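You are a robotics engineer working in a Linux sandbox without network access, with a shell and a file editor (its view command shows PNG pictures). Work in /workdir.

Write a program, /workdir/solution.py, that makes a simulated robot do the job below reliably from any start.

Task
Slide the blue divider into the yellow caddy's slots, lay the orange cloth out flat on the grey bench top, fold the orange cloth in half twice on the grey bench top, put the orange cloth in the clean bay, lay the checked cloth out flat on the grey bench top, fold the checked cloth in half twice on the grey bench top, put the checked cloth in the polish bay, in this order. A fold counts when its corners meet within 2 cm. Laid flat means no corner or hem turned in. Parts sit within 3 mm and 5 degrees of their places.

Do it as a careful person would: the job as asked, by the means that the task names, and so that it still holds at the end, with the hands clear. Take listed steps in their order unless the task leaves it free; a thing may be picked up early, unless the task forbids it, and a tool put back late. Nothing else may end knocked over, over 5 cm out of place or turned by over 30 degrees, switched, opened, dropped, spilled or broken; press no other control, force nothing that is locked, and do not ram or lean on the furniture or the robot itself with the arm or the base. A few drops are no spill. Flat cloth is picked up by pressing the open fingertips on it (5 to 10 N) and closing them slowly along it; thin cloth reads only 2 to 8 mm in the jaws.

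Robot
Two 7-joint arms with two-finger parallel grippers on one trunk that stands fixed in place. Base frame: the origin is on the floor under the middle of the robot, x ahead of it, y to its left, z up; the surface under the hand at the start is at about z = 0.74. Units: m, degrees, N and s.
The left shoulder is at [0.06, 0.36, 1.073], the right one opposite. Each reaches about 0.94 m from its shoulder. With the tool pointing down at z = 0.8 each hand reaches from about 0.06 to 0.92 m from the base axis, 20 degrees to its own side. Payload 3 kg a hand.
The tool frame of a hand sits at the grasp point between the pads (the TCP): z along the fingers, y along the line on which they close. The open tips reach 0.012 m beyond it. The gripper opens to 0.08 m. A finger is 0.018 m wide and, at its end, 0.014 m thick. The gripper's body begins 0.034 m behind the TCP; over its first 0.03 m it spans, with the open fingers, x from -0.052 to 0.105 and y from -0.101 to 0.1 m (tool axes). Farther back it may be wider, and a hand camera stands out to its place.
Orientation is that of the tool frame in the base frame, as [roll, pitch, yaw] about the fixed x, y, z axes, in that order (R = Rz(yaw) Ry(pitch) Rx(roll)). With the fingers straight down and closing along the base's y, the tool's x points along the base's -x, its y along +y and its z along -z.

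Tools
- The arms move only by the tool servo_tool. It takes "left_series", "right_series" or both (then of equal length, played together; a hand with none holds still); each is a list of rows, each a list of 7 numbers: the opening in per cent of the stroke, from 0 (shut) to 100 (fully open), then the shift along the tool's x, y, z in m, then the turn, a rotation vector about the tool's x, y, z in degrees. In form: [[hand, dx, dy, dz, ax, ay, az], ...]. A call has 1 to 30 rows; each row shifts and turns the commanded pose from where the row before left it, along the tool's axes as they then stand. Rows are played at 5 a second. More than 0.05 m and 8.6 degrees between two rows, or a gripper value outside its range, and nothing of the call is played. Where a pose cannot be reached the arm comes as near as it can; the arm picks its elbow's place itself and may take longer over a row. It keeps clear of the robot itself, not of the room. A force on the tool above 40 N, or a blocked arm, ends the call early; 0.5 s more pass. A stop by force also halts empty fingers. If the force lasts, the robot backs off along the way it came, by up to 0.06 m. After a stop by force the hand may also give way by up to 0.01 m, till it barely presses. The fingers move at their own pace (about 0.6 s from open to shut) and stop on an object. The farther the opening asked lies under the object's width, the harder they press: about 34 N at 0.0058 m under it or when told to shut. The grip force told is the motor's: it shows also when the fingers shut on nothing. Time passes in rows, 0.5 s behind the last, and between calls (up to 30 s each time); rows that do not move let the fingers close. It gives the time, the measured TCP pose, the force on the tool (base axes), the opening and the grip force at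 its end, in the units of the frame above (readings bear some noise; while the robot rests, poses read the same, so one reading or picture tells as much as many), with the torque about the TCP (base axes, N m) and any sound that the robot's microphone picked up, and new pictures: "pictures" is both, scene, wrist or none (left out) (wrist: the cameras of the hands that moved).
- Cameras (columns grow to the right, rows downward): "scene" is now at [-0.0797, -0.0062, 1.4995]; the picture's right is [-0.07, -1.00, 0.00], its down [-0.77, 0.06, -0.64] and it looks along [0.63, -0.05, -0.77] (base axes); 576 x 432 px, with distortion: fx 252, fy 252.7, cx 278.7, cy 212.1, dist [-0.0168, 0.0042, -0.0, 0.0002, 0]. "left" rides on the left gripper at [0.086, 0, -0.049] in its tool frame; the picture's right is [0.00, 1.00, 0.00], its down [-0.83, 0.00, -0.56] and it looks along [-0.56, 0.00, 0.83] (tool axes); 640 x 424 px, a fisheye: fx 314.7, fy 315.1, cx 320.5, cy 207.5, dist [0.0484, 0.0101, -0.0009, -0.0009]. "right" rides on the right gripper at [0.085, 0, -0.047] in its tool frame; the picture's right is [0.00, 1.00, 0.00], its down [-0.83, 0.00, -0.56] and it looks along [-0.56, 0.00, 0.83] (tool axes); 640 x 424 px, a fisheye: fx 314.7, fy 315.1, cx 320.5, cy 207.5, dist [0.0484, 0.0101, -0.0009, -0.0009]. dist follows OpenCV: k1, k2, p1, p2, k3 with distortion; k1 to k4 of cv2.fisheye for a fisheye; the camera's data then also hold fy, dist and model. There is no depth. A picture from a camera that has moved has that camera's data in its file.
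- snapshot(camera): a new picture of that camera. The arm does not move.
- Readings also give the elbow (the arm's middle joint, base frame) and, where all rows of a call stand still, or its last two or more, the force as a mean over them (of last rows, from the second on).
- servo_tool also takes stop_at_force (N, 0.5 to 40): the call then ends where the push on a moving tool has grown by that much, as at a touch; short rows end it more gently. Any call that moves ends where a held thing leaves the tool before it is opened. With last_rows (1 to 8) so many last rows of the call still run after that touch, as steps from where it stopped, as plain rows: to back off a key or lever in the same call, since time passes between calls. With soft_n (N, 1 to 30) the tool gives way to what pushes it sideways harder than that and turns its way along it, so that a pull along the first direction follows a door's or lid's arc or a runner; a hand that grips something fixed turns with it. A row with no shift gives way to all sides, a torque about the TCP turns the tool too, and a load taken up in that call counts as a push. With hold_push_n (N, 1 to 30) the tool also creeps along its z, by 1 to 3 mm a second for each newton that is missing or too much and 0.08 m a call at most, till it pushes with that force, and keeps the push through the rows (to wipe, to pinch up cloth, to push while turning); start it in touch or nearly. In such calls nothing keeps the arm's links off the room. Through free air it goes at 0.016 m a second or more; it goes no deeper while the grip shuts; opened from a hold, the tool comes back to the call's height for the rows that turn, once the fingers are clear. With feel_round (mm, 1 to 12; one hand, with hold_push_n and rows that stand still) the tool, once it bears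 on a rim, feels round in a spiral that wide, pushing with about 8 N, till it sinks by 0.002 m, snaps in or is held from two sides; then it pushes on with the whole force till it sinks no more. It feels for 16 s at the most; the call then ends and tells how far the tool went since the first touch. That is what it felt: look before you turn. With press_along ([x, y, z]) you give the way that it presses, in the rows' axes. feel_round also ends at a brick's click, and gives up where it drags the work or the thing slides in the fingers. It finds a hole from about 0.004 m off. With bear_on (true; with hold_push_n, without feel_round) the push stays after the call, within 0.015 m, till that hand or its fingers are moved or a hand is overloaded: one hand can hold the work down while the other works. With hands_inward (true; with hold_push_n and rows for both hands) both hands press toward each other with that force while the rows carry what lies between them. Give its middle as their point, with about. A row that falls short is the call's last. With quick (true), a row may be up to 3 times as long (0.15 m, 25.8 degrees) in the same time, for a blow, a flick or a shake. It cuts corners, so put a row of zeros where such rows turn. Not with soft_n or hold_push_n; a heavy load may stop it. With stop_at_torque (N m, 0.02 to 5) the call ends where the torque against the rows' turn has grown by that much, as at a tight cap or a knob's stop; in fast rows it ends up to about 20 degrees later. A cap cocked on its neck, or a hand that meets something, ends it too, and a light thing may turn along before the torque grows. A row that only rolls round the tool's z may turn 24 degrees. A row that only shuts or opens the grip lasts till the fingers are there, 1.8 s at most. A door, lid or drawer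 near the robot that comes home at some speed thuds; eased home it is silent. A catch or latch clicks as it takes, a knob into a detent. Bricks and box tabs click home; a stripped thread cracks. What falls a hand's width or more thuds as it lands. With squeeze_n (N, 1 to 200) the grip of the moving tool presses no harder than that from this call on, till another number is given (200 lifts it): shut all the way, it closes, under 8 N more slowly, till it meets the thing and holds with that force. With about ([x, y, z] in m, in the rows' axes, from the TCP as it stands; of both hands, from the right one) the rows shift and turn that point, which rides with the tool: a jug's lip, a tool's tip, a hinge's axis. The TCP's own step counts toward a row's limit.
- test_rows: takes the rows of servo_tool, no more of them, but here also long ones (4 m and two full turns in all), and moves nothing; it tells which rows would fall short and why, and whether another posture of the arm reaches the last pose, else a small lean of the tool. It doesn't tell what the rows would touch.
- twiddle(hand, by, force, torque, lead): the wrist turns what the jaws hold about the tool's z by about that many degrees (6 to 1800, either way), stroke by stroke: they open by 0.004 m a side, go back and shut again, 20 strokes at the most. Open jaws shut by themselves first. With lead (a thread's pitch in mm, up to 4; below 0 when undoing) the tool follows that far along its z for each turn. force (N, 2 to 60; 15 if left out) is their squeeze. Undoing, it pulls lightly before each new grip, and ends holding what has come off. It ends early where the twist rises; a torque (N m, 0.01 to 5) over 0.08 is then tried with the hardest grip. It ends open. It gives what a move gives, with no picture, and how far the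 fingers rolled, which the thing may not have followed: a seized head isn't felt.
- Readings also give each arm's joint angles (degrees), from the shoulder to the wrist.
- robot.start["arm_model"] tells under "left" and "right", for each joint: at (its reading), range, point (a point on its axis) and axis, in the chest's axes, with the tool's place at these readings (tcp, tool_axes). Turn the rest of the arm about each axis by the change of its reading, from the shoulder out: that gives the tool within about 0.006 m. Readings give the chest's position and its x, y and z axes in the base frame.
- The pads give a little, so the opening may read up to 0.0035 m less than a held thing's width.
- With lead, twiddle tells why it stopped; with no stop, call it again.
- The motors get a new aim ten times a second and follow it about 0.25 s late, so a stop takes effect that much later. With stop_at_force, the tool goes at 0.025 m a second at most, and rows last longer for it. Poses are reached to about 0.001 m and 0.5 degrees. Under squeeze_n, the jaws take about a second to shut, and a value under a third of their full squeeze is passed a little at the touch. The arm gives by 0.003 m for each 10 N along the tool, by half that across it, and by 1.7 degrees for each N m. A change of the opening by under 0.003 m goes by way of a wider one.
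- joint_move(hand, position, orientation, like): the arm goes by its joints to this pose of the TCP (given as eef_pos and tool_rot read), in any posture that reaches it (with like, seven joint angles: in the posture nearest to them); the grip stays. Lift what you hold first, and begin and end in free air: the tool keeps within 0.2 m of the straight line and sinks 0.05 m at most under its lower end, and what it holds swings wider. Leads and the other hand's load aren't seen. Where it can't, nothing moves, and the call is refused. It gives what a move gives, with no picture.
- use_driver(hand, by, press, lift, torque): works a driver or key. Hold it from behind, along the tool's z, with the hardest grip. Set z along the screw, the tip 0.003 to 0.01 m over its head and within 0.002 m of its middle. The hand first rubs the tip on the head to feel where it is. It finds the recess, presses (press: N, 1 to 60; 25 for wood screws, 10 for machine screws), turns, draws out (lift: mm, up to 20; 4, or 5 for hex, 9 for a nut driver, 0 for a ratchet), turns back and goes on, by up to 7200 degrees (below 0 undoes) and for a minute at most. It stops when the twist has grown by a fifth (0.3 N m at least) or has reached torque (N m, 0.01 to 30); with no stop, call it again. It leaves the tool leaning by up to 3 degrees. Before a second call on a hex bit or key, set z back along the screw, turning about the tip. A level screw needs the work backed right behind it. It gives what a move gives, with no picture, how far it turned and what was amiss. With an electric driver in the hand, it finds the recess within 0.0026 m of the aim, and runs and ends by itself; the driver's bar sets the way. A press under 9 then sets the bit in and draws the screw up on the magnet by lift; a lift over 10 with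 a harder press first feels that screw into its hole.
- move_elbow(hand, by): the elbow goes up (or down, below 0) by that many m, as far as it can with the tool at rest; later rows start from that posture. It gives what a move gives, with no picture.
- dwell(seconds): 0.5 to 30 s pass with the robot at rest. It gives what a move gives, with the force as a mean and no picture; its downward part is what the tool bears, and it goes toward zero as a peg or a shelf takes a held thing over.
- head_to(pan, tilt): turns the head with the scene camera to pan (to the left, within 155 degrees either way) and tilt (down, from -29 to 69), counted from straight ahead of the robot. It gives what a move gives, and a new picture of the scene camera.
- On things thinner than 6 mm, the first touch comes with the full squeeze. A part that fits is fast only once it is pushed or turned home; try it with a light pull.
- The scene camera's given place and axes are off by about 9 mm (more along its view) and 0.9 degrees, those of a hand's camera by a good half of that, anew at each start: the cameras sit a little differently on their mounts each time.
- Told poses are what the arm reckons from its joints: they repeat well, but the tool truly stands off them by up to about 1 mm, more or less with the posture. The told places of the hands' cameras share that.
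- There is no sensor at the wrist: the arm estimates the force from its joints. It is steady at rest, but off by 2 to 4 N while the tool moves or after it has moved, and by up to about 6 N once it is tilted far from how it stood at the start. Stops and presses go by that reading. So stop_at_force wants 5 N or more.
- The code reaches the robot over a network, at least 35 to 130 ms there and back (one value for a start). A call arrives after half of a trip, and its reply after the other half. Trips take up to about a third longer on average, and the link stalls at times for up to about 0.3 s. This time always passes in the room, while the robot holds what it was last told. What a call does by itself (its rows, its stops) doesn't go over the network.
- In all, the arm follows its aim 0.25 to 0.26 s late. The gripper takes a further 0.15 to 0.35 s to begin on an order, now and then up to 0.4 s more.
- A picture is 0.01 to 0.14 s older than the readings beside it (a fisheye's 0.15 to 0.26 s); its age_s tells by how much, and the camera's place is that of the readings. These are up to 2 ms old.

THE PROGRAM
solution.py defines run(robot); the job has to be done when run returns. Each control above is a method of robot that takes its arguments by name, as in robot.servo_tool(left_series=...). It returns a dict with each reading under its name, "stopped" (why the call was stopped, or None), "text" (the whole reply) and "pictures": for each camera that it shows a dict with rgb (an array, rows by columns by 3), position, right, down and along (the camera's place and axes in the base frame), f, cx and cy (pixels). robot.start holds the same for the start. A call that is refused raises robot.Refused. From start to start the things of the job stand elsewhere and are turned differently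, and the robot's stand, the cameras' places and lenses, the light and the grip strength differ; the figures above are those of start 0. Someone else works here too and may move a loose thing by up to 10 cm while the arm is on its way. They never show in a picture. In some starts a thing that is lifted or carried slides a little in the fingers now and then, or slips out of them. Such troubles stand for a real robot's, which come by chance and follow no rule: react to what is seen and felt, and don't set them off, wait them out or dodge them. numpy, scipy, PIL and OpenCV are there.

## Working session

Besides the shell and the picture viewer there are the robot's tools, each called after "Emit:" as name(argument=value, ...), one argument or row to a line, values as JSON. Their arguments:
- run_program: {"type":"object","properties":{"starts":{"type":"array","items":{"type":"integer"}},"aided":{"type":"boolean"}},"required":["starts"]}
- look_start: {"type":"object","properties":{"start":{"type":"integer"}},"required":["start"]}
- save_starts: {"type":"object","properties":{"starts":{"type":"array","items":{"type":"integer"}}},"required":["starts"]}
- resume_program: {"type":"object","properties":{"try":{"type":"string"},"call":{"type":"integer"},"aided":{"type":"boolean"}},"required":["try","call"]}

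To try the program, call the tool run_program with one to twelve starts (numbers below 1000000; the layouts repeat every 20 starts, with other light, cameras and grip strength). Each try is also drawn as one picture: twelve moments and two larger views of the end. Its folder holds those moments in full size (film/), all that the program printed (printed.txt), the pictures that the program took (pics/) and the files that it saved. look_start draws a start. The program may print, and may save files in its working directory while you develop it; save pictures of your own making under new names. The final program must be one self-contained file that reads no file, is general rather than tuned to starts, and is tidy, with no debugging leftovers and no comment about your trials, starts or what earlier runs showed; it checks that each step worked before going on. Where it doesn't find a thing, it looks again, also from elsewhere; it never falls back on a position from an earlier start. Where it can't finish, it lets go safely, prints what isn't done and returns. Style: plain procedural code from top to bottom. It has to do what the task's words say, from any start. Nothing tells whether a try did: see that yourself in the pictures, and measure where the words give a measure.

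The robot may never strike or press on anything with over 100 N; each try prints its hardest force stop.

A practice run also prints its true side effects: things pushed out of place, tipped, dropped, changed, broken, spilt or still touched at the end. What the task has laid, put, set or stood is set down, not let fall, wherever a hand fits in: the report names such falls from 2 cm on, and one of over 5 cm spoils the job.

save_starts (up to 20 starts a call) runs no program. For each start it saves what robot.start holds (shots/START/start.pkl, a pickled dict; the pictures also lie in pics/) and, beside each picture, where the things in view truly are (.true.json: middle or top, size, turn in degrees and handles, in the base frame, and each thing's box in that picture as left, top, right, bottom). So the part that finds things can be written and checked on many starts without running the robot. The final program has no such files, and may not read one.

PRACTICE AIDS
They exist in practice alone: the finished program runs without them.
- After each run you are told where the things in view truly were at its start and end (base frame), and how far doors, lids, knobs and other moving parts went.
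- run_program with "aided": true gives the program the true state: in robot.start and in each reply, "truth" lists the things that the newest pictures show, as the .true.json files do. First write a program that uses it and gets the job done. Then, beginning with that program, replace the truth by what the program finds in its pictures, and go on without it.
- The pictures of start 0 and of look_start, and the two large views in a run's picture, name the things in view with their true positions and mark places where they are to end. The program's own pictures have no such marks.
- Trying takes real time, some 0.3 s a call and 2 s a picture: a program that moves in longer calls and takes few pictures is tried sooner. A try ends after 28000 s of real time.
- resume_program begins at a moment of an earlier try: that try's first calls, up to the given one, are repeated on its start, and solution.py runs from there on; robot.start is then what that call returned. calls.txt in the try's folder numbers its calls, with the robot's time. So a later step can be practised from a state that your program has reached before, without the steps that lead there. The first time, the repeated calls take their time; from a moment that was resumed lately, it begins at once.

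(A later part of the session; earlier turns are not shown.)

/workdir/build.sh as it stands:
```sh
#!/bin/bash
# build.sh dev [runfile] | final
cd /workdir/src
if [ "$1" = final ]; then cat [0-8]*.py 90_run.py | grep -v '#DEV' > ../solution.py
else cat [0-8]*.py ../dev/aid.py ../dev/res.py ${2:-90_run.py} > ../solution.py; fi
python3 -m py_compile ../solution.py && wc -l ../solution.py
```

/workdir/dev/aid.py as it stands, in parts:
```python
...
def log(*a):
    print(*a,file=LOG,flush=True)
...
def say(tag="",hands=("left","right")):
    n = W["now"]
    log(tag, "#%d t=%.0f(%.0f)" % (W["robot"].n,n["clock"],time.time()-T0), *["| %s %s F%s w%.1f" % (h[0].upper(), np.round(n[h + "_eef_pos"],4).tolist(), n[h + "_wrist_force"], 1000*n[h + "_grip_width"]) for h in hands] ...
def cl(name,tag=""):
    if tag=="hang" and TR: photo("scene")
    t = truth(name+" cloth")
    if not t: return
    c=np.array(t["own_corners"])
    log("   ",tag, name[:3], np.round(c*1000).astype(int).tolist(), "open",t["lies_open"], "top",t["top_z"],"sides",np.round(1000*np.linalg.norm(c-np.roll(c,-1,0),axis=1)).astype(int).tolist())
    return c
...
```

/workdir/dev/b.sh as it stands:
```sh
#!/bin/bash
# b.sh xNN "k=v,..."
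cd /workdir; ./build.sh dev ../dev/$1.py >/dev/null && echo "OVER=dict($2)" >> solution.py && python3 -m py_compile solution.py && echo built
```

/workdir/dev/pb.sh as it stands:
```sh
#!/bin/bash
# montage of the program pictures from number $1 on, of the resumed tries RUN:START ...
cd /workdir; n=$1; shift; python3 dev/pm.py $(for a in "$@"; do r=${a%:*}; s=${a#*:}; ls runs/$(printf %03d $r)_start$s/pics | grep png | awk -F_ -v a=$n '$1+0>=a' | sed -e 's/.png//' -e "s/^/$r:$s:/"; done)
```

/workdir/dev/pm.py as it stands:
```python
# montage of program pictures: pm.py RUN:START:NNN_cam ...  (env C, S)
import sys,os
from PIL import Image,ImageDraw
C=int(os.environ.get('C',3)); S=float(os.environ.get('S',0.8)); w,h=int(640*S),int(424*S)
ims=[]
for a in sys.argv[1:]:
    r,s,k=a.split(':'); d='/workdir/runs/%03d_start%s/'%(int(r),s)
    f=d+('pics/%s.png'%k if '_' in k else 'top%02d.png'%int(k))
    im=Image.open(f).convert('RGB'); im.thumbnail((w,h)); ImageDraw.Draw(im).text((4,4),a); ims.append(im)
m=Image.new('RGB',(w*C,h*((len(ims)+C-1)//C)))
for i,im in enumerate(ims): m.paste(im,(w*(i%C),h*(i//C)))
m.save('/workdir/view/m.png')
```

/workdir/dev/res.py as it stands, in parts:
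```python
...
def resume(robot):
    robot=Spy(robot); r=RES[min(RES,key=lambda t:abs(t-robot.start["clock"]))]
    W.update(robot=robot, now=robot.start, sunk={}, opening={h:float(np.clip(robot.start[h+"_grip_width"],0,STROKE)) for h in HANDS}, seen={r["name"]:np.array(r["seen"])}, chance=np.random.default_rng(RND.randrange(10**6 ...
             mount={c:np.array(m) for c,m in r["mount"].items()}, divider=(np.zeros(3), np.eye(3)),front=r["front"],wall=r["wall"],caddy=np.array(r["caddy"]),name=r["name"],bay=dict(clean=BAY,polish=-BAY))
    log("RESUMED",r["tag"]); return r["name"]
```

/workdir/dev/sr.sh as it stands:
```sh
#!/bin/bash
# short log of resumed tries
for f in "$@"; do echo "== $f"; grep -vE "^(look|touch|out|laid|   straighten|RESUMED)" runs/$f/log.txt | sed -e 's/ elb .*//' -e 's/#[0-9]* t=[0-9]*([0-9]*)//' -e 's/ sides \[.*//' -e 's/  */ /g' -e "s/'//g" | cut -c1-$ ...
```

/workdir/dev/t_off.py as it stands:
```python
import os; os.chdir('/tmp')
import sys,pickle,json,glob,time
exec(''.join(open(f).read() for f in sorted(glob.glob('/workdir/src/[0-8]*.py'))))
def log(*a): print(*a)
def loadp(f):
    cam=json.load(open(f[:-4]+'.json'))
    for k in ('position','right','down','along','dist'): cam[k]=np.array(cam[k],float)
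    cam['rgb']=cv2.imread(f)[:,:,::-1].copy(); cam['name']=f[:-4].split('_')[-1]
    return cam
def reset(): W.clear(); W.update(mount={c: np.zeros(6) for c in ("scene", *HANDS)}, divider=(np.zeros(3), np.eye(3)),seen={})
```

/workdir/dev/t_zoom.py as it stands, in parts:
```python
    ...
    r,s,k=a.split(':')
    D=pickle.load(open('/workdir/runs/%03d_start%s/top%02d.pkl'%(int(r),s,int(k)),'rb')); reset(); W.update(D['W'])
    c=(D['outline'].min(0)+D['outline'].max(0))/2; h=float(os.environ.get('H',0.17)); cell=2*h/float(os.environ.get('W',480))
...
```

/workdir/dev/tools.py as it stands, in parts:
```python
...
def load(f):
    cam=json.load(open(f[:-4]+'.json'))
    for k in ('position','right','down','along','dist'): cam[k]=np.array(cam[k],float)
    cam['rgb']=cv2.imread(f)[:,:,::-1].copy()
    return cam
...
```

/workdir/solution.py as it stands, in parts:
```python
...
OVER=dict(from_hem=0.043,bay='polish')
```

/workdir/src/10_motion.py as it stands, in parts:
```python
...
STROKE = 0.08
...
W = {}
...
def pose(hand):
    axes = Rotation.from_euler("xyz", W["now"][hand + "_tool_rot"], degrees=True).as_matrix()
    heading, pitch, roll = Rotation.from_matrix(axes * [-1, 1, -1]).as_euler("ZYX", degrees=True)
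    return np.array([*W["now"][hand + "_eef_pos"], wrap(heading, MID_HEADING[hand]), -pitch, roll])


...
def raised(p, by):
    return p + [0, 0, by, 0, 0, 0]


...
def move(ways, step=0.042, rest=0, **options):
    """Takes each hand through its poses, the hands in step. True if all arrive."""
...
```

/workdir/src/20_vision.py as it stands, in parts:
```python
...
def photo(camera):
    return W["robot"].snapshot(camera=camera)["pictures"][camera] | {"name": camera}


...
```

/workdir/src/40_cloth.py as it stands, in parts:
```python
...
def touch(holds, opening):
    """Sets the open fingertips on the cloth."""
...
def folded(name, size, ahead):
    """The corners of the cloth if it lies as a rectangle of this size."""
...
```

Emit:
resume_program(
  try="029_start0",
  call=137,
  aided=true,
)

```text
start 0: the program ran to its end; ended at 304 s after 17 calls; force stops 0; side effects: none; picture: runs/032_start0/film.png
truly, at the start (base frame, m): blue divider middle [0.489, 0.421, 0.78], turned -70.0 degrees; orange cloth middle [0.412, -0.271, 0.758], its own corners [[0.389, -0.289, 0.741], [0.35, -0.206, 0.741], [0.438, -0.183, 0.741], [0.485, -0.351, 0.741]], 30% lying open; grey bench top top [0.645, 0.295, 0.74], turned 90.0 degrees; clean bay top [0.57, 0.25, 0.744], turned -180.0 degrees; checked cloth middle [0.638, -0.255, 0.757], its own corners [[0.694, -0.303, 0.744], [0.683, -0.192, 0.743], [0.63, -0.143, 0.744], [0.603, -0.316, 0.745]], 27% lying open; polish bay top [0.38, 0.25, 0.744], turned -180.0 degrees; yellow wiper caddy middle [0.475, 0.25, 0.767], turned -180.0 degrees; divider rest middle [0.489, 0.421, 0.751], turned -70.0 degrees
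truly, at the end (base frame, m): blue divider middle [0.489, 0.421, 0.78], turned -70.0 degrees; orange cloth middle [0.575, 0.245, 0.748], its own corners [[0.645, 0.297, 0.75], [0.641, 0.305, 0.745], [0.641, 0.309, 0.749], [0.638, 0.315, 0.751]], 26% lying open; grey bench top top [0.645, 0.295, 0.74], turned 90.0 degrees; clean bay top [0.57, 0.249, 0.744], turned 180.0 degrees; checked cloth middle [0.771, -0.438, 0.759], its own corners [[0.738, -0.497, 0.741], [0.795, -0.463, 0.741], [0.767, -0.404, 0.741], [0.729, -0.39, 0.741]], 21% lying open; polish bay top [0.38, 0.25, 0.744], turned 180.0 degrees; yellow wiper caddy middle [0.475, 0.249, 0.767], turned 180.0 degrees; divider rest middle [0.489, 0.421, 0.751], turned -70.0 degrees; oil can middle [0.955, -0.429, 0.833], turned -110.0 degrees; hex key set middle [0.995, -0.24, 0.754], turned 102.0 degrees
```

```bash
cd /workdir; dev/b.sh x20 "from_hem=0.043,bay='polish'"
```

```text
built
```

Emit:
resume_program(
  try="029_start0",
  call=137,
  aided=true,
)

```text
start 0: the program ran to its end; ended at 303 s after 17 calls; force stops 0; side effects: none; picture: runs/033_start0/film.png
truly, at the start (base frame, m): blue divider middle [0.489, 0.421, 0.78], turned -70.0 degrees; orange cloth middle [0.412, -0.271, 0.758], its own corners [[0.389, -0.289, 0.741], [0.35, -0.206, 0.741], [0.438, -0.183, 0.741], [0.485, -0.351, 0.741]], 30% lying open; grey bench top top [0.645, 0.295, 0.74], turned 90.0 degrees; clean bay top [0.57, 0.25, 0.744], turned -180.0 degrees; checked cloth middle [0.638, -0.255, 0.757], its own corners [[0.694, -0.303, 0.744], [0.683, -0.192, 0.743], [0.63, -0.143, 0.744], [0.603, -0.316, 0.745]], 27% lying open; polish bay top [0.38, 0.25, 0.744], turned -180.0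 degrees; yellow wiper caddy middle [0.475, 0.25, 0.767], turned -180.0 degrees; divider rest middle [0.489, 0.421, 0.751], turned -70.0 degrees
truly, at the end (base frame, m): blue divider middle [0.489, 0.421, 0.78], turned -70.0 degrees; orange cloth middle [0.37, 0.247, 0.748], its own corners [[0.301, 0.187, 0.751], [0.303, 0.191, 0.745], [0.304, 0.187, 0.748], [0.299, 0.184, 0.75]], 26% lying open; grey bench top top [0.645, 0.295, 0.74], turned 90.0 degrees; clean bay top [0.57, 0.25, 0.744], turned 180.0 degrees; checked cloth middle [0.771, -0.438, 0.759], its own corners [[0.738, -0.497, 0.741], [0.795, -0.463, 0.741], [0.767, -0.404, 0.741], [0.729, -0.39, 0.741]], 21% lying open; polish bay top [0.38, 0.25, 0.744], turned 180.0 degrees; yellow wiper caddy middle [0.475, 0.25, 0.767], turned 180.0 degrees; divider rest middle [0.489, 0.421, 0.751], turned -70.0 degrees; oil can middle [0.955, -0.429, 0.833], turned -110.0 degrees; hex key set middle [0.995, -0.24, 0.754], turned 102.0 degrees
```

```bash
cd /workdir; dev/sr.sh 032_start0 033_start0; C=6 S=0.5 dev/pb.sh 176 32:0 33:0
```

```text
== 032_start0
VARIANT {}
 seen ora [[335, 14, 746], [340, 12, 741], [336, 9, 743], [331, 13, 745]] open 0.26 top 0.755
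FOLDED [0.14 0.14] corners [1. 3. 2. 3.] sides 2 quad [135. 139. 139. 137.] PAIRS [ 4. 5. 6. 7. 7. 10.]
pinch | L [0.4436, -0.0528, 0.755] F[3.4, -1.1, 9.9] w4.3
 edge ora [[335, 11, 746], [338, 11, 741], [334, 7, 743], [329, 11, 745]] open 0.23 top 0.766
peeled | L [0.3572, -0.055, 0.8894] F[-0.2, 0.2, -0.8] w3.8
 peeled ora [[345, 10, 771], [378, 6, 755], [370, 6, 755], [361, 8, 750]] open 0.09 top 0.892
over bay | L [0.5693, 0.4156, 0.9099] F[0.6, 0.1, 0.9] w3.8
 hang ora [[621, 434, 786], [626, 392, 774], [627, 401, 774], [618, 427, 767]] open 0.09 top 0.912
in bay | L [0.5713, 0.1951, 0.7687] F[0.4, 1.1, 1.3] w3.8
 down ora [[645, 299, 750], [641, 307, 745], [640, 311, 750], [637, 316, 751]] open 0.24 top 0.776
 stowed ora [[645, 297, 750], [641, 305, 745], [641, 309, 749], [638, 315, 751]] open 0.26 top 0.765
STOWED [ 6. 7. 10. 12. 13. 19.]
== 033_start0
VARIANT {from_hem: 0.043, bay: polish}
 seen ora [[335, 14, 746], [340, 12, 741], [336, 9, 743], [331, 13, 745]] open 0.26 top 0.755
FOLDED [0.14 0.14] corners [1. 3. 2. 3.] sides 2 quad [135. 139. 139. 137.] PAIRS [ 4. 5. 6. 7. 7. 10.]
pinch | L [0.443, -0.0276, 0.7552] F[4.0, -1.2, 10.1] w3.8
 edge ora [[327, 12, 746], [334, 12, 741], [329, 8, 743], [322, 11, 745]] open 0.24 top 0.757
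peeled | L [0.3563, -0.0303, 0.8899] F[-0.3, -0.3, -1.0] w3.8
 peeled ora [[343, 23, 762], [374, 11, 755], [366, 13, 755], [365, 15, 753]] open 0.08 top 0.89
over bay | L [0.3559, 0.0844, 0.91] F[0.1, -0.3, 0.0] w3.8
 hang ora [[309, 86, 779], [313, 95, 775], [310, 89, 775], [308, 87, 773]] open 0.07 top 0.91
in bay | L [0.3543, 0.3038, 0.7679] F[-0.6, -1.5, 1.3] w3.8
 down ora [[301, 187, 751], [303, 191, 745], [304, 187, 748], [299, 184, 750]] open 0.25 top 0.768
 stowed ora [[301, 187, 751], [303, 191, 745], [304, 187, 748], [299, 184, 750]] open 0.26 top 0.76
STOWED [4. 4. 5. 6. 7. 9.]
```

View /workdir/view/m.png

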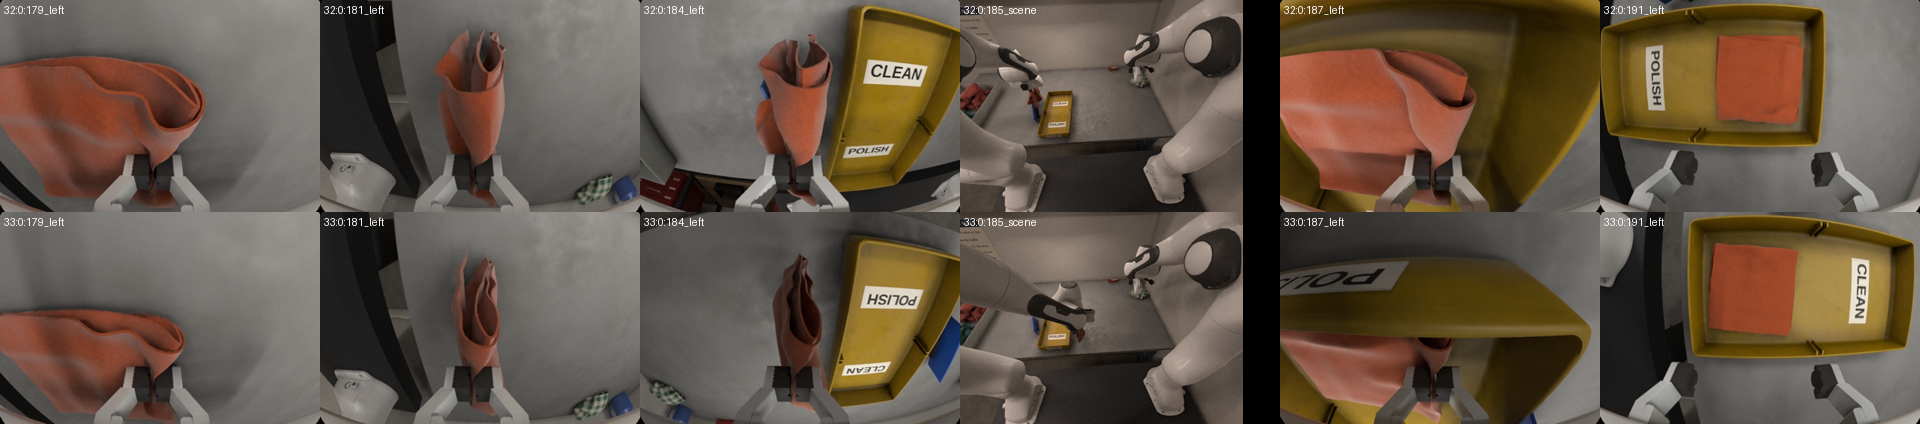

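```bash
cd /workdir; cat dev/t_rounds.py; python3 dev/t_rounds.py 012; python3 -c "
from PIL import Image; print(Image.open('/workdir/view/m.png').size)"
```

```text
import sys,re,glob,ast
import numpy as np
for f in sorted(glob.glob('runs/%s_start*/log.txt'%sys.argv[1]),key=lambda f:int(re.search(r'start(\d+)',f).group(1))):
    T=open(f).read()
    parts=re.split(r'\n(?=state )',T)[1:]
    s=''
    for p in parts:
        share=re.search(r'share (\S+)',p).group(1)
        v=re.search(r"VARIANT \{(.*)\}",p); v=v.group(1) if v and 'bias' not in v.group(1) else ''
        v=''.join(re.findall(r"(?:fingers2?': )(\d)",v))+('e' if "0.004" in v else '')
        kind=re.search(r'\n(hem|slide|draw|pair)',p); kind=kind.group(1)[0].upper() if kind else '.'
        w=re.search(r'\npinch.*',p); w='/'.join(x.split('.')[0] for x in re.findall(r' w([\d.]+)',w.group(0))) if w else ''
        if kind=='P' and not w: continue
        t=re.search(r'taut (\S+)',p)
        s+=' %s %s%s[%s]%s%s'%(share[1:],kind,v,w,t.group(1)[2:] if t else '','!' if 'left the tool' in p else '')
    print(f[14:-8],s)
0  .30 P0[1/2]277 .87 H1e[2/2]248 .75 S[] .98 H1[13/13]259 .87 S[] .87 S[] .98 D[2/2]
1  .29 P1[4/4]344! .23 D1[4] .24 P1[5/3]202 .33 P0[2/8]326 .49 P1[3/3]258 .84 H0[3/4]261 .83 S[] .98 D[6/3]
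2  .30 D1[3] .17 D0[5] .17 D1[3] .32 P0[4/3]291 .41 P0[8/2]230 .84 H1e[2/2]247 .75 S[] .97 D[10/10]
3  .28 P0[3/2]241! .16 D0[7] .18 D1[4] .37 P0[3/3]308 .42 P1[5/2]253 .77 H1e[3/2]223 .74 S[] .91 H0[2/2]224 .83 S[] .91 D[8/2]
4  .28 D1[2] .43 P0[3/2]201 .87 P1e[3/2]198 .80 H0[3/2]210 .76 S[] .81 P1e[8/2]200 .92 H1e[2/2]252 .74 S[] .99 .[2/2]
5  .28 D1[3] .37 P0[3/8]281 .32 P0[3/3]271 .30 P1[2/3]288 .57 P1[3/3]281! .18 D0[6] .29 P1[3/3]166 .27 P1[3/3]184 .61 .[]
6  .29 D1[3] .39 P0[2/2]293 .51 P0[4/2]265 .80 H1e[3/2]284! .20 P1[3/2]193 .51 P0[2/2]191 .82 P0[8/2]230 .70 .[]
7  .28 D1[3] .31 P0[3/2]349 .48 P1[2/2]232 .86 H0[9/2]256 .85 S[] .93 H0[2/2]251 .89 S[] .96 D[2/2]
8  .30 D1[1] .34 P1[2/2]268 .63 P0[2/2]254 .93 H1[2/2]245 .78 S[] .85 S[] .95 H1e[12/12]248 .73 S[] .96 P0e[2/1]246 .95 H1[2/2] .54 .[]
9  .29 D1[2] .42 P0[3/2]177 .50 P0[4/2]136 .66 P1[3/2]145 .59 P0[2/2]180 .62 P0[6/2]166 .68 P1[2/2]194 .63 .[]
10  .29 D0[38] .31 D0[3] .47 P0[3/4]267 .76 H0e[2/2]249 .81 S[] .89 S[] .97 D[10/2]
11  .28 D1[3] .44 P1[3/1] .42 P1[5/3]332! .15 D1[8] .19 D1[6] .24 P1[5/4]244 .54 P1[3/3]250 .88 H0e[2/2]251 .83 S[] .98 D[10/10]
(1920, 424)
```

View /workdir/view/m.png

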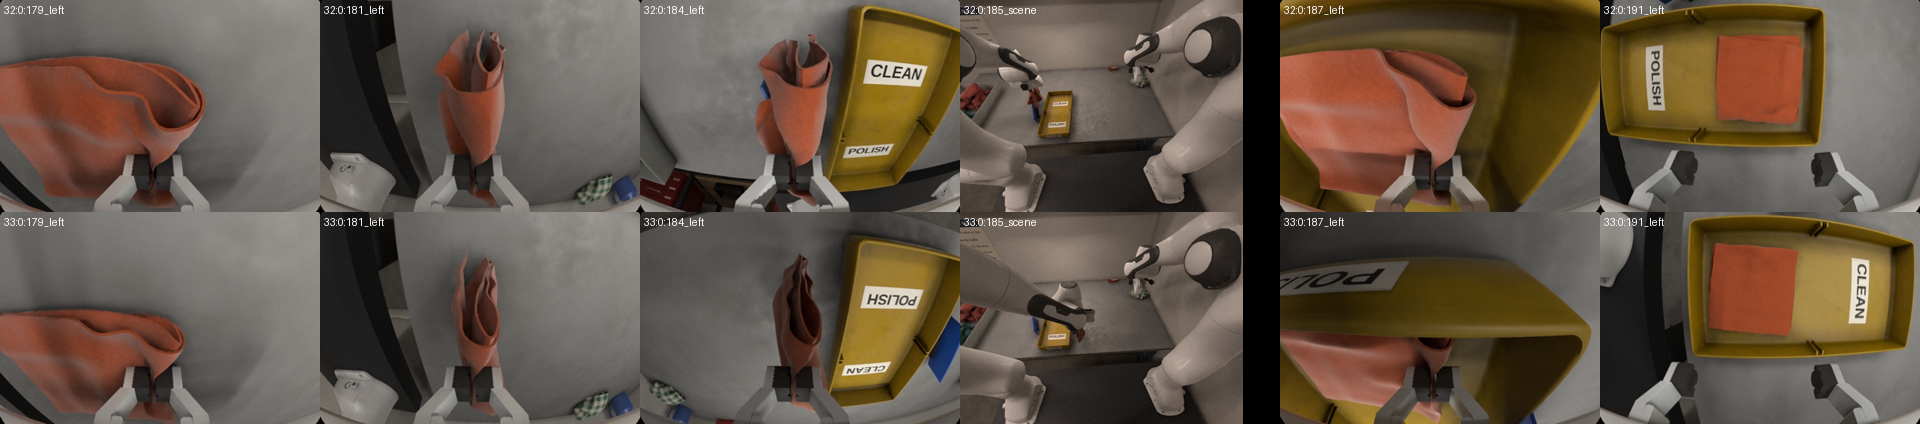

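```bash
cd /workdir; cat > dev/t_tops.py <<'E'
# t_tops.py RUN starts(comma) [first look] [count]: one row of looks per start, cropped round the cloth
import sys,glob,pickle,cv2,numpy as np
run=int(sys.argv[1]); first=int(sys.argv[3]) if len(sys.argv)>3 else 1; count=int(sys.argv[4]) if len(sys.argv)>4 else 12
S=int(1920/count); rows=[]
for s in sys.argv[2].split(','):
    row=[]
    for k in range(first,first+count):
        f='/workdir/runs/%03d_start%s/top%02d'%(run,s,k); im=cv2.imread(f+'.png')
        if im is None: row.append(np.zeros((S,S,3),np.uint8)); continue
        D=pickle.load(open(f+'.pkl','rb')); o=D['outline']
        c=(o.min(0)+o.max(0))/2 if o is not None else np.array([0.5,-0.2])
        px=(im.shape[1]-(c[1]-D['W']['wall'])/0.0015, im.shape[0]-(c[0]-D['W']['front']+0.03)/0.0015)
        im=cv2.resize(cv2.getRectSubPix(im,(270,270),tuple(map(float,px))),(S,S),interpolation=cv2.INTER_AREA)
        cv2.putText(im,'%s:%d'%(s,k),(2,12),0,0.4,(255,255,255),1); row.append(im)
    rows.append(np.hstack(row))
cv2.imwrite('/workdir/view/m.png',np.vstack(rows))
E
python3 dev/t_tops.py 12 3,4,5,6,7,8,9 4 11
```

```text
(no output)
```

View /workdir/view/m.png

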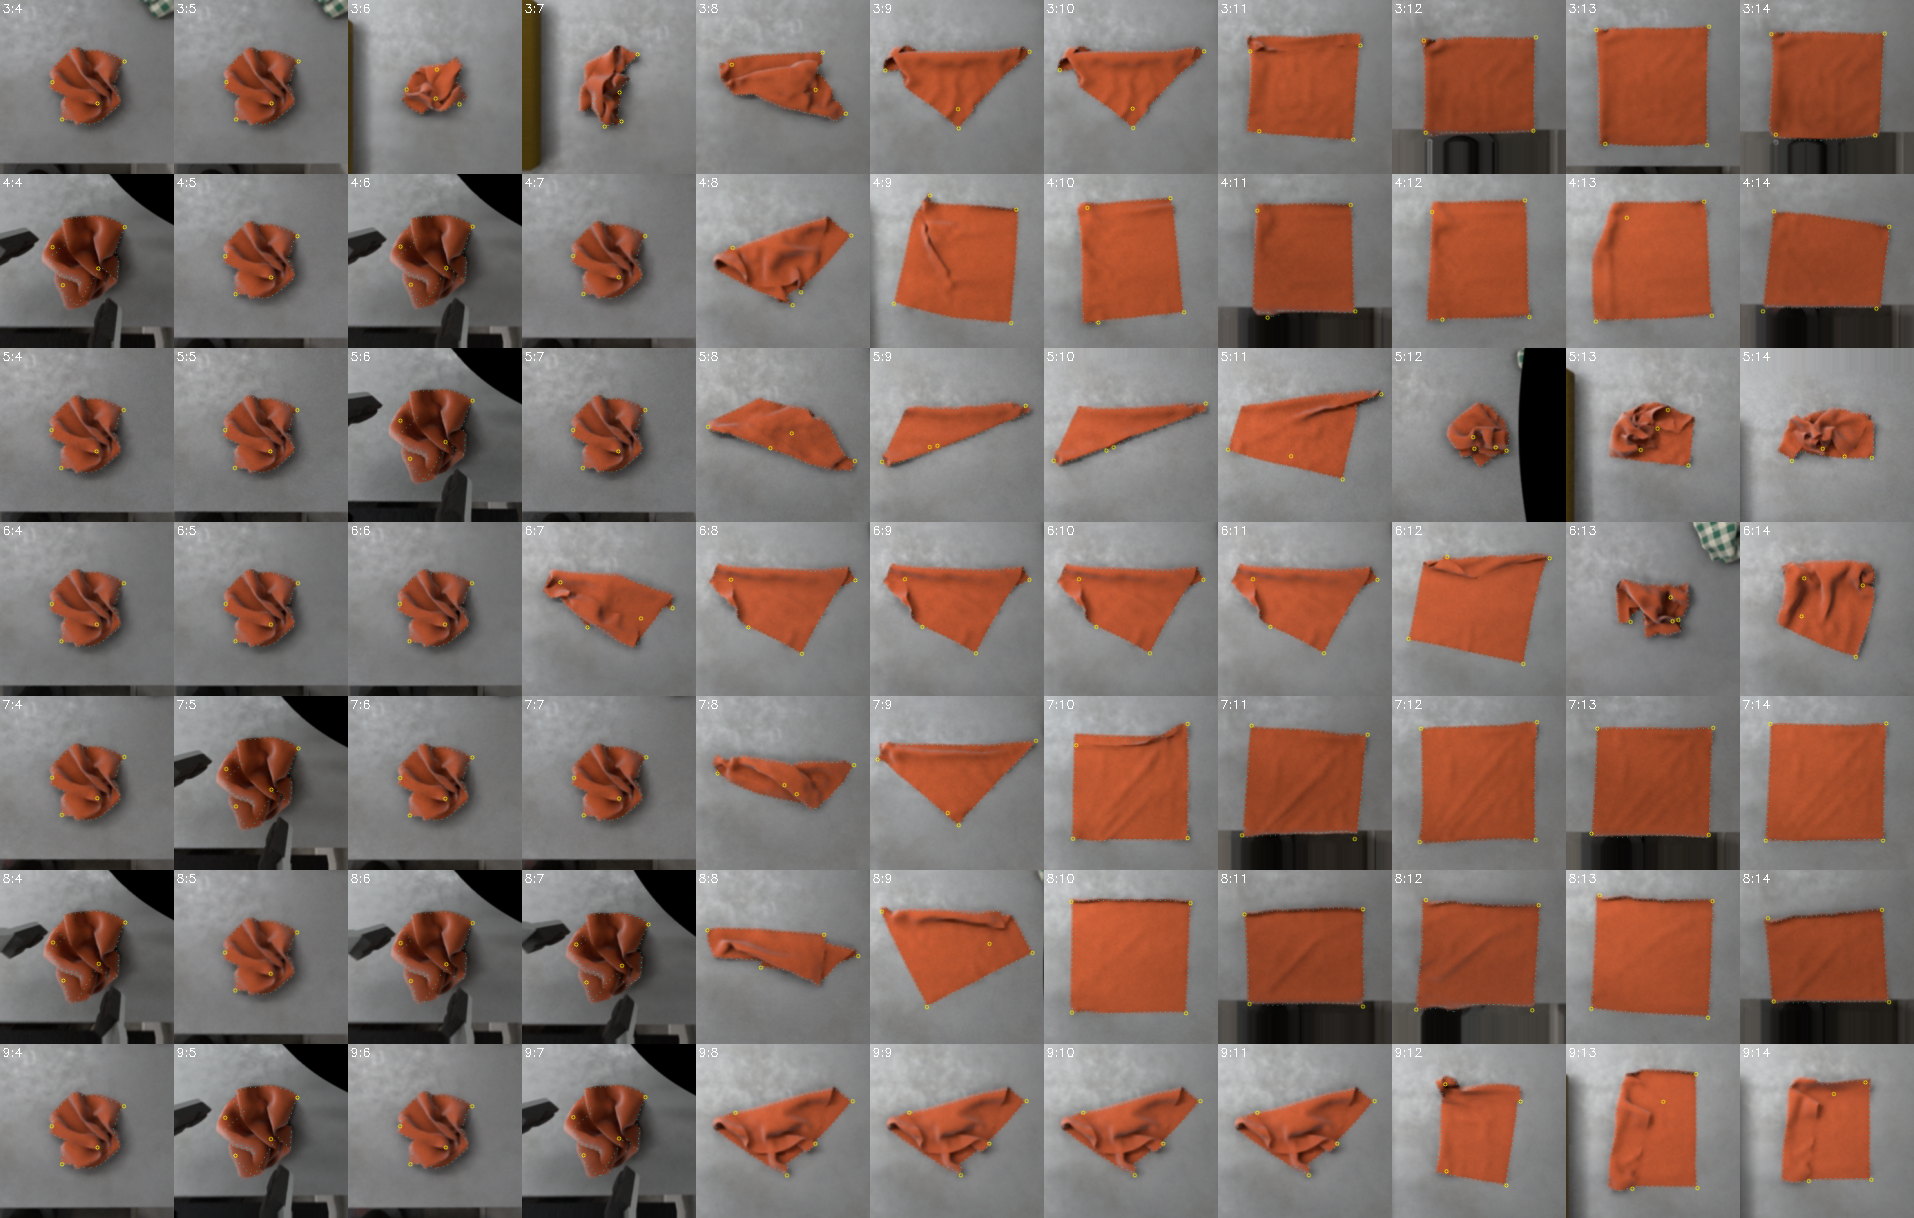

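```bash
cd /workdir; cat > dev/x21.py <<'E'
V = dict(pics=True, stride=0.005,press=0.0015)
def shove(spot, heading, course, opening=0.07):
    if not touch({"left":(spot,heading,0.0)}, opening): return
    p=raised(pose("left"),-V["press"])
    move({"left":[p,p]+[p+[dx,dy,0,turn,0,0] for dx,dy,turn in course]}, step=0.025, rest=1, pressing=True)
    say("shoved"); photo("left"); cl(W["name"],"pressed")
    move({"left":raised(pose("left"),0.03)},step=0.015)
def run(robot):
    name=resume(robot); W["opening"].update(left=STROKE,right=STROKE)
    V.update(OVER); log("VARIANT",OVER)
    c=folded(name,np.full(2,0.274),0).mean(0)
    shove(c,-90,[(0,0,90)])
    c=folded(name,np.full(2,0.274),0).mean(0)
    out=W["front"]-0.06+0.137-c[0]
    shove(c,0,[(out,0,0),(out,0,0),(out,0,0),(0,0,0)])
    c=folded(name,np.full(2,0.274),0).mean(0)
E
dev/b.sh x21 ""
```

```text
built
```

Emit:
resume_program(
  try="012_start0",
  call=107,
  aided=true,
)

```text
start 0: the program crashed; ended at 231 s after 9 calls; force stops 0; side effects: none; picture: runs/034_start0/film.png
truly, at the start (base frame, m): blue divider middle [0.489, 0.421, 0.78], turned -70.0 degrees; orange cloth middle [0.412, -0.271, 0.758], its own corners [[0.389, -0.289, 0.741], [0.35, -0.206, 0.741], [0.438, -0.183, 0.741], [0.485, -0.351, 0.741]], 30% lying open; grey bench top top [0.645, 0.295, 0.74], turned 90.0 degrees; clean bay top [0.57, 0.25, 0.744], turned -180.0 degrees; checked cloth middle [0.638, -0.255, 0.757], its own corners [[0.694, -0.303, 0.744], [0.683, -0.192, 0.743], [0.63, -0.143, 0.744], [0.603, -0.316, 0.745]], 27% lying open; polish bay top [0.38, 0.25, 0.744], turned -180.0 degrees; yellow wiper caddy middle [0.475, 0.25, 0.767], turned -180.0 degrees; divider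 rest middle [0.489, 0.421, 0.751], turned -70.0 degrees
truly, at the end (base frame, m): blue divider middle [0.489, 0.421, 0.78], turned -70.0 degrees; orange cloth middle [0.53, -0.128, 0.745], its own corners [[0.573, -0.307, 0.741], [0.369, -0.168, 0.741], [0.5, 0.038, 0.747], [0.688, -0.059, 0.743]], 78% lying open; grey bench top top [0.645, 0.295, 0.74], turned 90.0 degrees; clean bay top [0.57, 0.25, 0.744], turned -180.0 degrees; checked cloth middle [0.771, -0.438, 0.759], its own corners [[0.738, -0.497, 0.741], [0.795, -0.463, 0.741], [0.767, -0.404, 0.741], [0.729, -0.39, 0.741]], 21% lying open; polish bay top [0.38, 0.25, 0.744], turned -180.0 degrees; yellow wiper caddy middle [0.475, 0.25, 0.767], turned -180.0 degrees; divider rest middle [0.489, 0.421, 0.751], turned -70.0 degrees
Traceback (most recent call last):
  File "solution.py", line 1179, in run
    c=folded(name,np.full(2,0.274),0).mean(0)
      ^^^^^^^^^^^^^^^^^^^^^^^^^^^^^^^^^^^^
AttributeError: 'NoneType' object has no attribute 'mean'
```

```bash
cd /workdir; dev/sr.sh 034_start0; C=5 S=0.6 dev/pb.sh 138 34:0
```

```text
== 034_start0
VARIANT {}
 seen ora [[395, -273, 741], [388, 0, 741], [662, 1, 747], [670, -268, 742]] open 1.0 top 0.748
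FOLDED [0.27 0.27] corners [8. 4. 5. 5.] sides 4 quad [270. 274. 275. 270.] PAIRS [269. 273. 274. 275. 383. 389.]
shoved | L [0.5302, -0.1336, 0.7535] F[0.1, 0.6, 3.5] w69.7 | R [0.5992, -0.311, 0.9529] F[0.3, 0.2, -0.5] w79.9
 pressed ora [[572, -307, 741], [370, -168, 741], [500, 37, 748], [687, -59, 741]] open 0.77 top 0.777
 seen ora [[573, -307, 741], [369, -168, 741], [500, 38, 747], [688, -59, 743]] open 0.78 top 0.771
FOLDED [0.27 0.27] corners [ 9. 9. 54. 55.] sides 55 quad [273. 256. 226. 219.] PAIRS [212. 244. 247. 273. 337. 353.]
```

View /workdir/view/m.png

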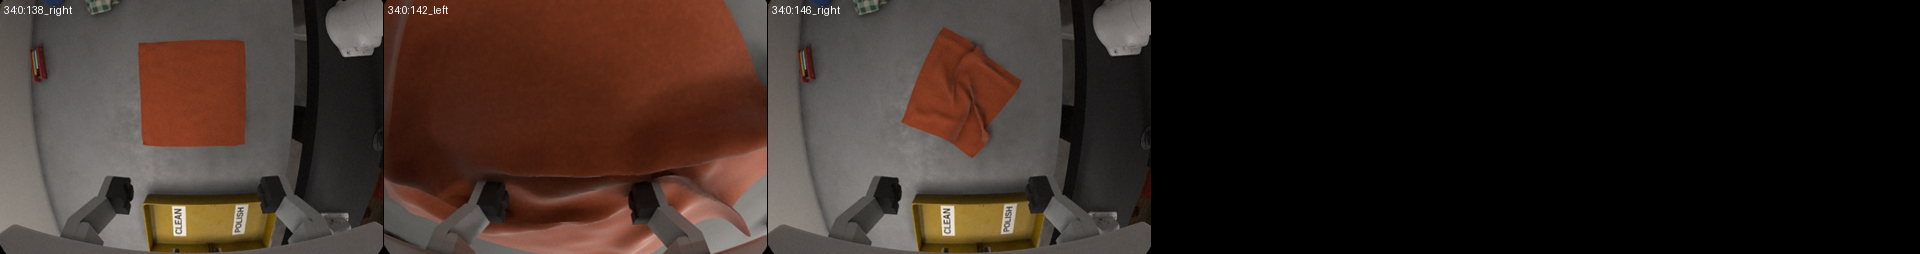

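```bash
cd /workdir; for s in 0 1 2 3 4 5 6 7 8 9 10 11; do echo "== $s: $(grep -cE '^held' runs/007_start$s/log.txt) $(grep -E '^(divider done|seated)' runs/007_start$s/log.txt | tr '\n' ' ' | cut -c1-150)"; done; cat dev/t_held.py
```

```text
== 0: 29 divider done False 
== 1: 6 seated 0.06 [ 0.0004  0.0008 -0.0013] 1.5 ([0.574, 0.251, 0.778], 180.0, 0) divider done True 
== 2: 6 seated 0.09 [ 0.0008  0.0004 -0.0008] 0.3 ([0.575, 0.251, 0.778], -180.0, 0) divider done True 
== 3: 6 seated 0.13 [ 0.0004  0.0008 -0.001 ] 1.6 ([0.575, 0.251, 0.778], 180.0, 0) divider done True 
== 4: 9 seated 0.16 [ 0.0009  0.0006 -0.0005] 1.5 ([0.525, 0.201, 0.778], -180.0, 0) divider done True 
== 5: 6 seated 0.13 [0.001  0.0002 0.    ] 1.9 ([0.526, 0.25, 0.778], 180.0, 0) divider done True 
== 6: 6 seated 0.11 [ 0.0005  0.0003 -0.0004] 1.9 ([0.525, 0.251, 0.778], 180.0, 0) divider done True 
== 7: 6 seated 0.11 [0.0011 0.0003 0.0003] 1.5 ([0.526, 0.201, 0.778], 180.0, 0) divider done True 
== 8: 9 seated 0.1 [ 0.0011 -0.0001 -0.0006] 0.6 ([0.525, 0.2, 0.778], -180.0, 0) divider done True 
== 9: 6 seated 0.1 [ 0.001   0.0006 -0.0004] 1.2 ([0.525, 0.201, 0.778], -180.0, 0) divider done True 
== 10: 21 seated 0.14 [ 0.0006 -0.0008 -0.0011] 1.2 ([0.475, 0.149, 0.778], -180.0, 0) divider done True 
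== 11: 30 divider done False 
exec(open('/workdir/dev/t_off.py').read())
import re
np.set_printoptions(suppress=True,linewidth=200)
def truth(n): return {"centre":None}
for s in range(int(sys.argv[1]),12,2):
    if s==10: continue
    reset(); W['front']=0.2
    d='/workdir/runs/006_start%d/pics/'%s
    tr={t['name']:t for t in json.load(open(glob.glob('/workdir/shots/%d/pics/*scene*.true.json'%s)[0]))['things']}
    ct=np.array(tr['yellow wiper caddy']['centre'][:2]); W['caddy']=np.array([*ct,0.])
    fs=sorted(glob.glob(d+'*_[lr]*.png'))
    pics=[loadp(f) for f in fs[2:9]]
    marks=[m for p in pics for m in caddy_marks(p)]
    e=fit(marks, mounts=(6, 6, 6, 0.6, 0.6, 0.6) * 2, caddy=(50, 50, 20))
    # divider on its rest, from the survey's views
    dt=tr['blue divider']; W['divider']=(np.array(dt['centre'])+[0.005,0.002,0],spin(dt['yaw']+90))
    dm=[m for p in pics[::2] for m in divider_marks(p,W['divider'][0],0.15)]
    e2=fit(dm,divider=(30,30,1,1,1,20)); rest=np.round(1000*(W['divider'][0]-dt['centre']),1)
    k=[i for i in range(9,len(fs)) if 'right' in fs[i]][0]
    line=[l for l in open(d+'../log.txt') if l.startswith('held')][0]
    t=np.array(eval(re.search(r'\(\[(.*?)\]',line).group(1)))
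    pictures=[loadp(fs[k-1]),loadp(fs[k])]
    c0=np.round(1000*(W['caddy'][:2]-ct),1)
    W['divider']=(np.array([*W['caddy'][:2],0.85]),spin(-90))
    cm=[m for p in pictures for m in caddy_marks(p) if p['name']=='right' or m[1]=='label']
    fit([m for m in cm if m[0]['name']=='left'],caddy=(50,50,20))
    dm=[m for p in pictures for m in divider_marks(p,W['divider'][0],0.15)]
    fit([m for m in cm if m[0]['name']=='right'],mounts=(0,)*6+(2,2,2,.3,.3,.3))
    fit([m for m in dm if m[0]['name']=='right'],divider=(20,0,20,0,20,0))
    e3=fit(cm+dm,mounts=(1,1,1,.15,.15,.15,2,2,2,.3,.3,.3),caddy=(5,5,2),divider=(20,.2,20,.2,20,.2))
    print(s,'survey %.2f'%e,c0,'rest %.2f'%e2,rest,'held %.2f'%e3,'rel err',np.round(1000*((W['divider'][0]-[*W['caddy'][:2],0])-(t-[*ct,0])),1),'yaw',np.round([W['caddy'][2],divider_heading()+90],2))
    if len(sys.argv)>2 and s==int(sys.argv[2]):
        out=[]
        for p in pictures:
            Z=3; im=cv2.resize(np.clip(p['rgb'][:,:,::-1]*1.4,0,255).astype(np.uint8),None,fx=Z,fy=Z,interpolation=cv2.INTER_CUBIC)
            eye,turn=placed(p); mid=np.array([*W['caddy'][:2],FLOOR]); ax=spin(W['caddy'][2])
            B={"caddy":[mid+[0,0,BENCH-FLOOR]+caddy_shell()@ax.T],"label":[box(mid+e*BAY*ax[:,0],ax,LABEL) for e in (-1,1)],"divider":[box(*W['divider'],DIVIDER)]}
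            for q,part,rays in cm+dm:
                if q is not p: continue
                e=p['f']*np.min([misfit(eye,rays@turn.T,b) for b in B[part]],axis=0)
                for u,v in zip(project(p,eye+rays@turn.T),e):
                    c=(0,255,0) if abs(v)<0.3 else ((0,0,255) if v>1 else (0,160,255) if v>0 else (255,0,255) if v<-1 else (255,255,0))
                    cv2.circle(im,tuple(int(w) for w in u*Z+1),3,c,-1)
            out.append(im[:,300:1650] if p['name']=='left' else im[:,600:1650])
        cv2.imwrite('/workdir/view/m.png',cv2.resize(np.hstack(out),None,fx=.7,fy=.7,interpolation=cv2.INTER_AREA)); break
```

```bash
cd /workdir; for f in 007_start0 006_start3; do grep -E '^(survey|divider|held|aimed|pushed|blocked|seated|   STOP)' runs/$f/log.txt | sed -e 's/ elb .*//' -e 's/  */ /g'| cut -c1-230 | head -14; done; grep -l "left the tool" runs/00[67]*/log.txt; grep -h "divider done" runs/006*/log.txt | sort | uniq -c
```

```text
survey 0.13 [0.4754 0.2498 0.0746] true [0.475, 0.25, 0.767] front 0.245 wall -0.544 {'clean': np.float32(0.095), 'polish': np.float32(-0.095)} [ 4.8 1.1 0.1 0.3 0.3 -0.4] [ -1.6 1.7 -15.7 0.5 0.1 0. ]
divider found 0.12 [0.4887 0.4215 0.7794] 19.7 ([0.489, 0.421, 0.78], -70.0, 0)
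divider near 0.33 [0.4892 0.4219 0.7797] 19.4 ([0.489, 0.421, 0.78], -70.0, 0)
held 0.23 caddy [0.4754 0.2498 0.0746] div [0.4894 0.4222 0.8095] [-0.0227 0.0002 0.0181] [-89.7 1.7 -0.1] ([0.488, 0.421, 0.815], -70.0, 0)
held 0.24 caddy [0.4754 0.2498 0.0746] div [0.49 0.4224 0.8644] [-0.0233 0.0001 0.0214] [-89.7 2.2 -0.2] ([0.488, 0.421, 0.873], -70.0, 2)
held 0.27 caddy [ 0.4752 0.2495 -0.0005] div [0.4749 0.2502 0.8718] [-0.0228 0.0001 0.0172] [-89.9 0.7 -0.1] ([0.475, 0.252, 0.876], -180.0, 2)
held 0.3 caddy [ 0.476 0.2495 -0.0984] div [0.4754 0.247 0.8391] [-0.0253 0.0001 0.0203] [-90.1 -0.1 0.1] ([0.475, 0.251, 0.847], 180.0, 1)
held 0.36 caddy [ 0.4776 0.2497 -0.2796] div [0.4758 0.2456 0.8284] [-0.029 0.0001 0.0248] [-90.5 -1.8 0.6] ([0.476, 0.253, 0.841], 180.0, 0)
aimed [ 0.0002 -0.0008 0.0006 0.0712] #29 t=42(82) | L [0.4774, 0.2787, 0.8575] F[-0.9, -0.6, -0.5] w3.5
held 0.35 caddy [ 0.4776 0.2497 -0.2796] div [0.4784 0.2528 0.8223] [-0.0258 0.0001 0.0186] [-90.4 -1.3 0.6] ([0.478, 0.257, 0.828], 179.0, 2)
blocked #31 t=44(89) | L [0.4783, 0.278, 0.8417] F[0.4, -1.0, 0.1] w3.5
held 0.31 caddy [ 0.4783 0.2497 -0.3698] div [0.4781 0.2488 0.8474] [-0.0297 0.0001 0.0235] [-90.7 -2.8 1. ] ([0.478, 0.257, 0.858], 179.0, 2)
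held 0.37 caddy [ 0.4773 0.2495 -0.3949] div [0.4783 0.2509 0.8453] [-0.0289 0.0001 0.0202] [-90.7 -3.1 1.3] ([0.478, 0.258, 0.853], 179.0, 3)
held 0.34 caddy [ 0.4771 0.2495 -0.4366] div [0.4772 0.249 0.8343] [-0.0287 0.0001 0.0189] [-90.8 -3.5 1.5] ([0.477, 0.256, 0.841], 179.0, 3)
survey 0.32 [0.5748 0.2507 0.1099] true [0.575, 0.25, 0.767] front 0.347 wall -0.539 {'clean': np.float32(0.095), 'polish': np.float32(-0.095)} [-0.8 -0.8 -7.1 0.6 0.3 0.4] [ 0.4 -9.2 9.5 -0.5 0.2 0.2]
divider found 1.16 [0.6007 0.4492 0.78 ] -19.7 ([0.602, 0.448, 0.78], -110.0, 0)
divider found 0.46 [0.6027 0.4472 0.78 ] -19.6 ([0.602, 0.448, 0.78], -110.0, 0)
divider near [0.6021 0.449 0.78 ] -19.7 ([0.602, 0.448, 0.78], -110.0, 0)
held 0.52 ['caddy', 'label', 'label', 'caddy', 'label', 'caddy', 'label', 'divider', 'divider'] caddy [ 0.5741 0.2509 -0.4065] div [0.5754 0.2485 0.85 ] [-0.0018 0. 0.0176] [-90.6 0.5 -0.2] ([0.575, 0.25, 0.851], -180.0, 0)
aimed #27 t=41(67) | L [0.574, 0.253, 0.8522] F[-1.9, 1.7, 1.0] w3.5
blocked #28 t=43(70) | L [0.5743, 0.2528, 0.8455] F[-1.1, 0.9, 2.1] w3.5
held 0.57 ['caddy', 'label', 'label', 'caddy', 'label', 'caddy', 'label', 'divider', 'divider'] caddy [0.5743 0.2511 0.0345] div [0.5747 0.2509 0.85 ] [-0.002 0. 0.0172] [-90.1 0.2 -0.3] ([0.574, 0.253, 0.851], 180.0, 0)
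aimed #35 t=50(85) | L [0.5745, 0.253, 0.8529] F[-0.2, 1.4, 0.4] w3.5
blocked #36 t=52(87) | L [0.5742, 0.2519, 0.8435] F[-1.0, 0.1, -0.2] w3.5
held 0.56 ['caddy', 'label', 'label', 'caddy', 'label', 'caddy', 'label', 'divider', 'divider'] caddy [0.5739 0.251 0.0418] div [0.5742 0.2513 0.8504] [-0.0015 0. 0.0171] [-90. 1.1 -0.4] ([0.574, 0.253, 0.851], -180.0, 1)
aimed #43 t=59(101) | L [0.5746, 0.2529, 0.8524] F[-0.4, 1.3, -0.1] w3.5
blocked #44 t=61(104) | L [0.5754, 0.2528, 0.8454] F[-0.6, 0.8, 1.1] w3.5
held 0.57 ['caddy', 'label', 'label', 'caddy', 'label', 'caddy', 'label', 'divider', 'divider'] caddy [ 0.5737 0.2512 -0.009 ] div [0.5744 0.2513 0.8506] [-0.0015 0. 0.0167] [-90.1 1.1 -0.6] ([0.575, 0.253, 0.851], -180.0, 1)
runs/006_start4/log.txt
runs/006_start9/log.txt
     10 divider done False
      2 divider done True
```

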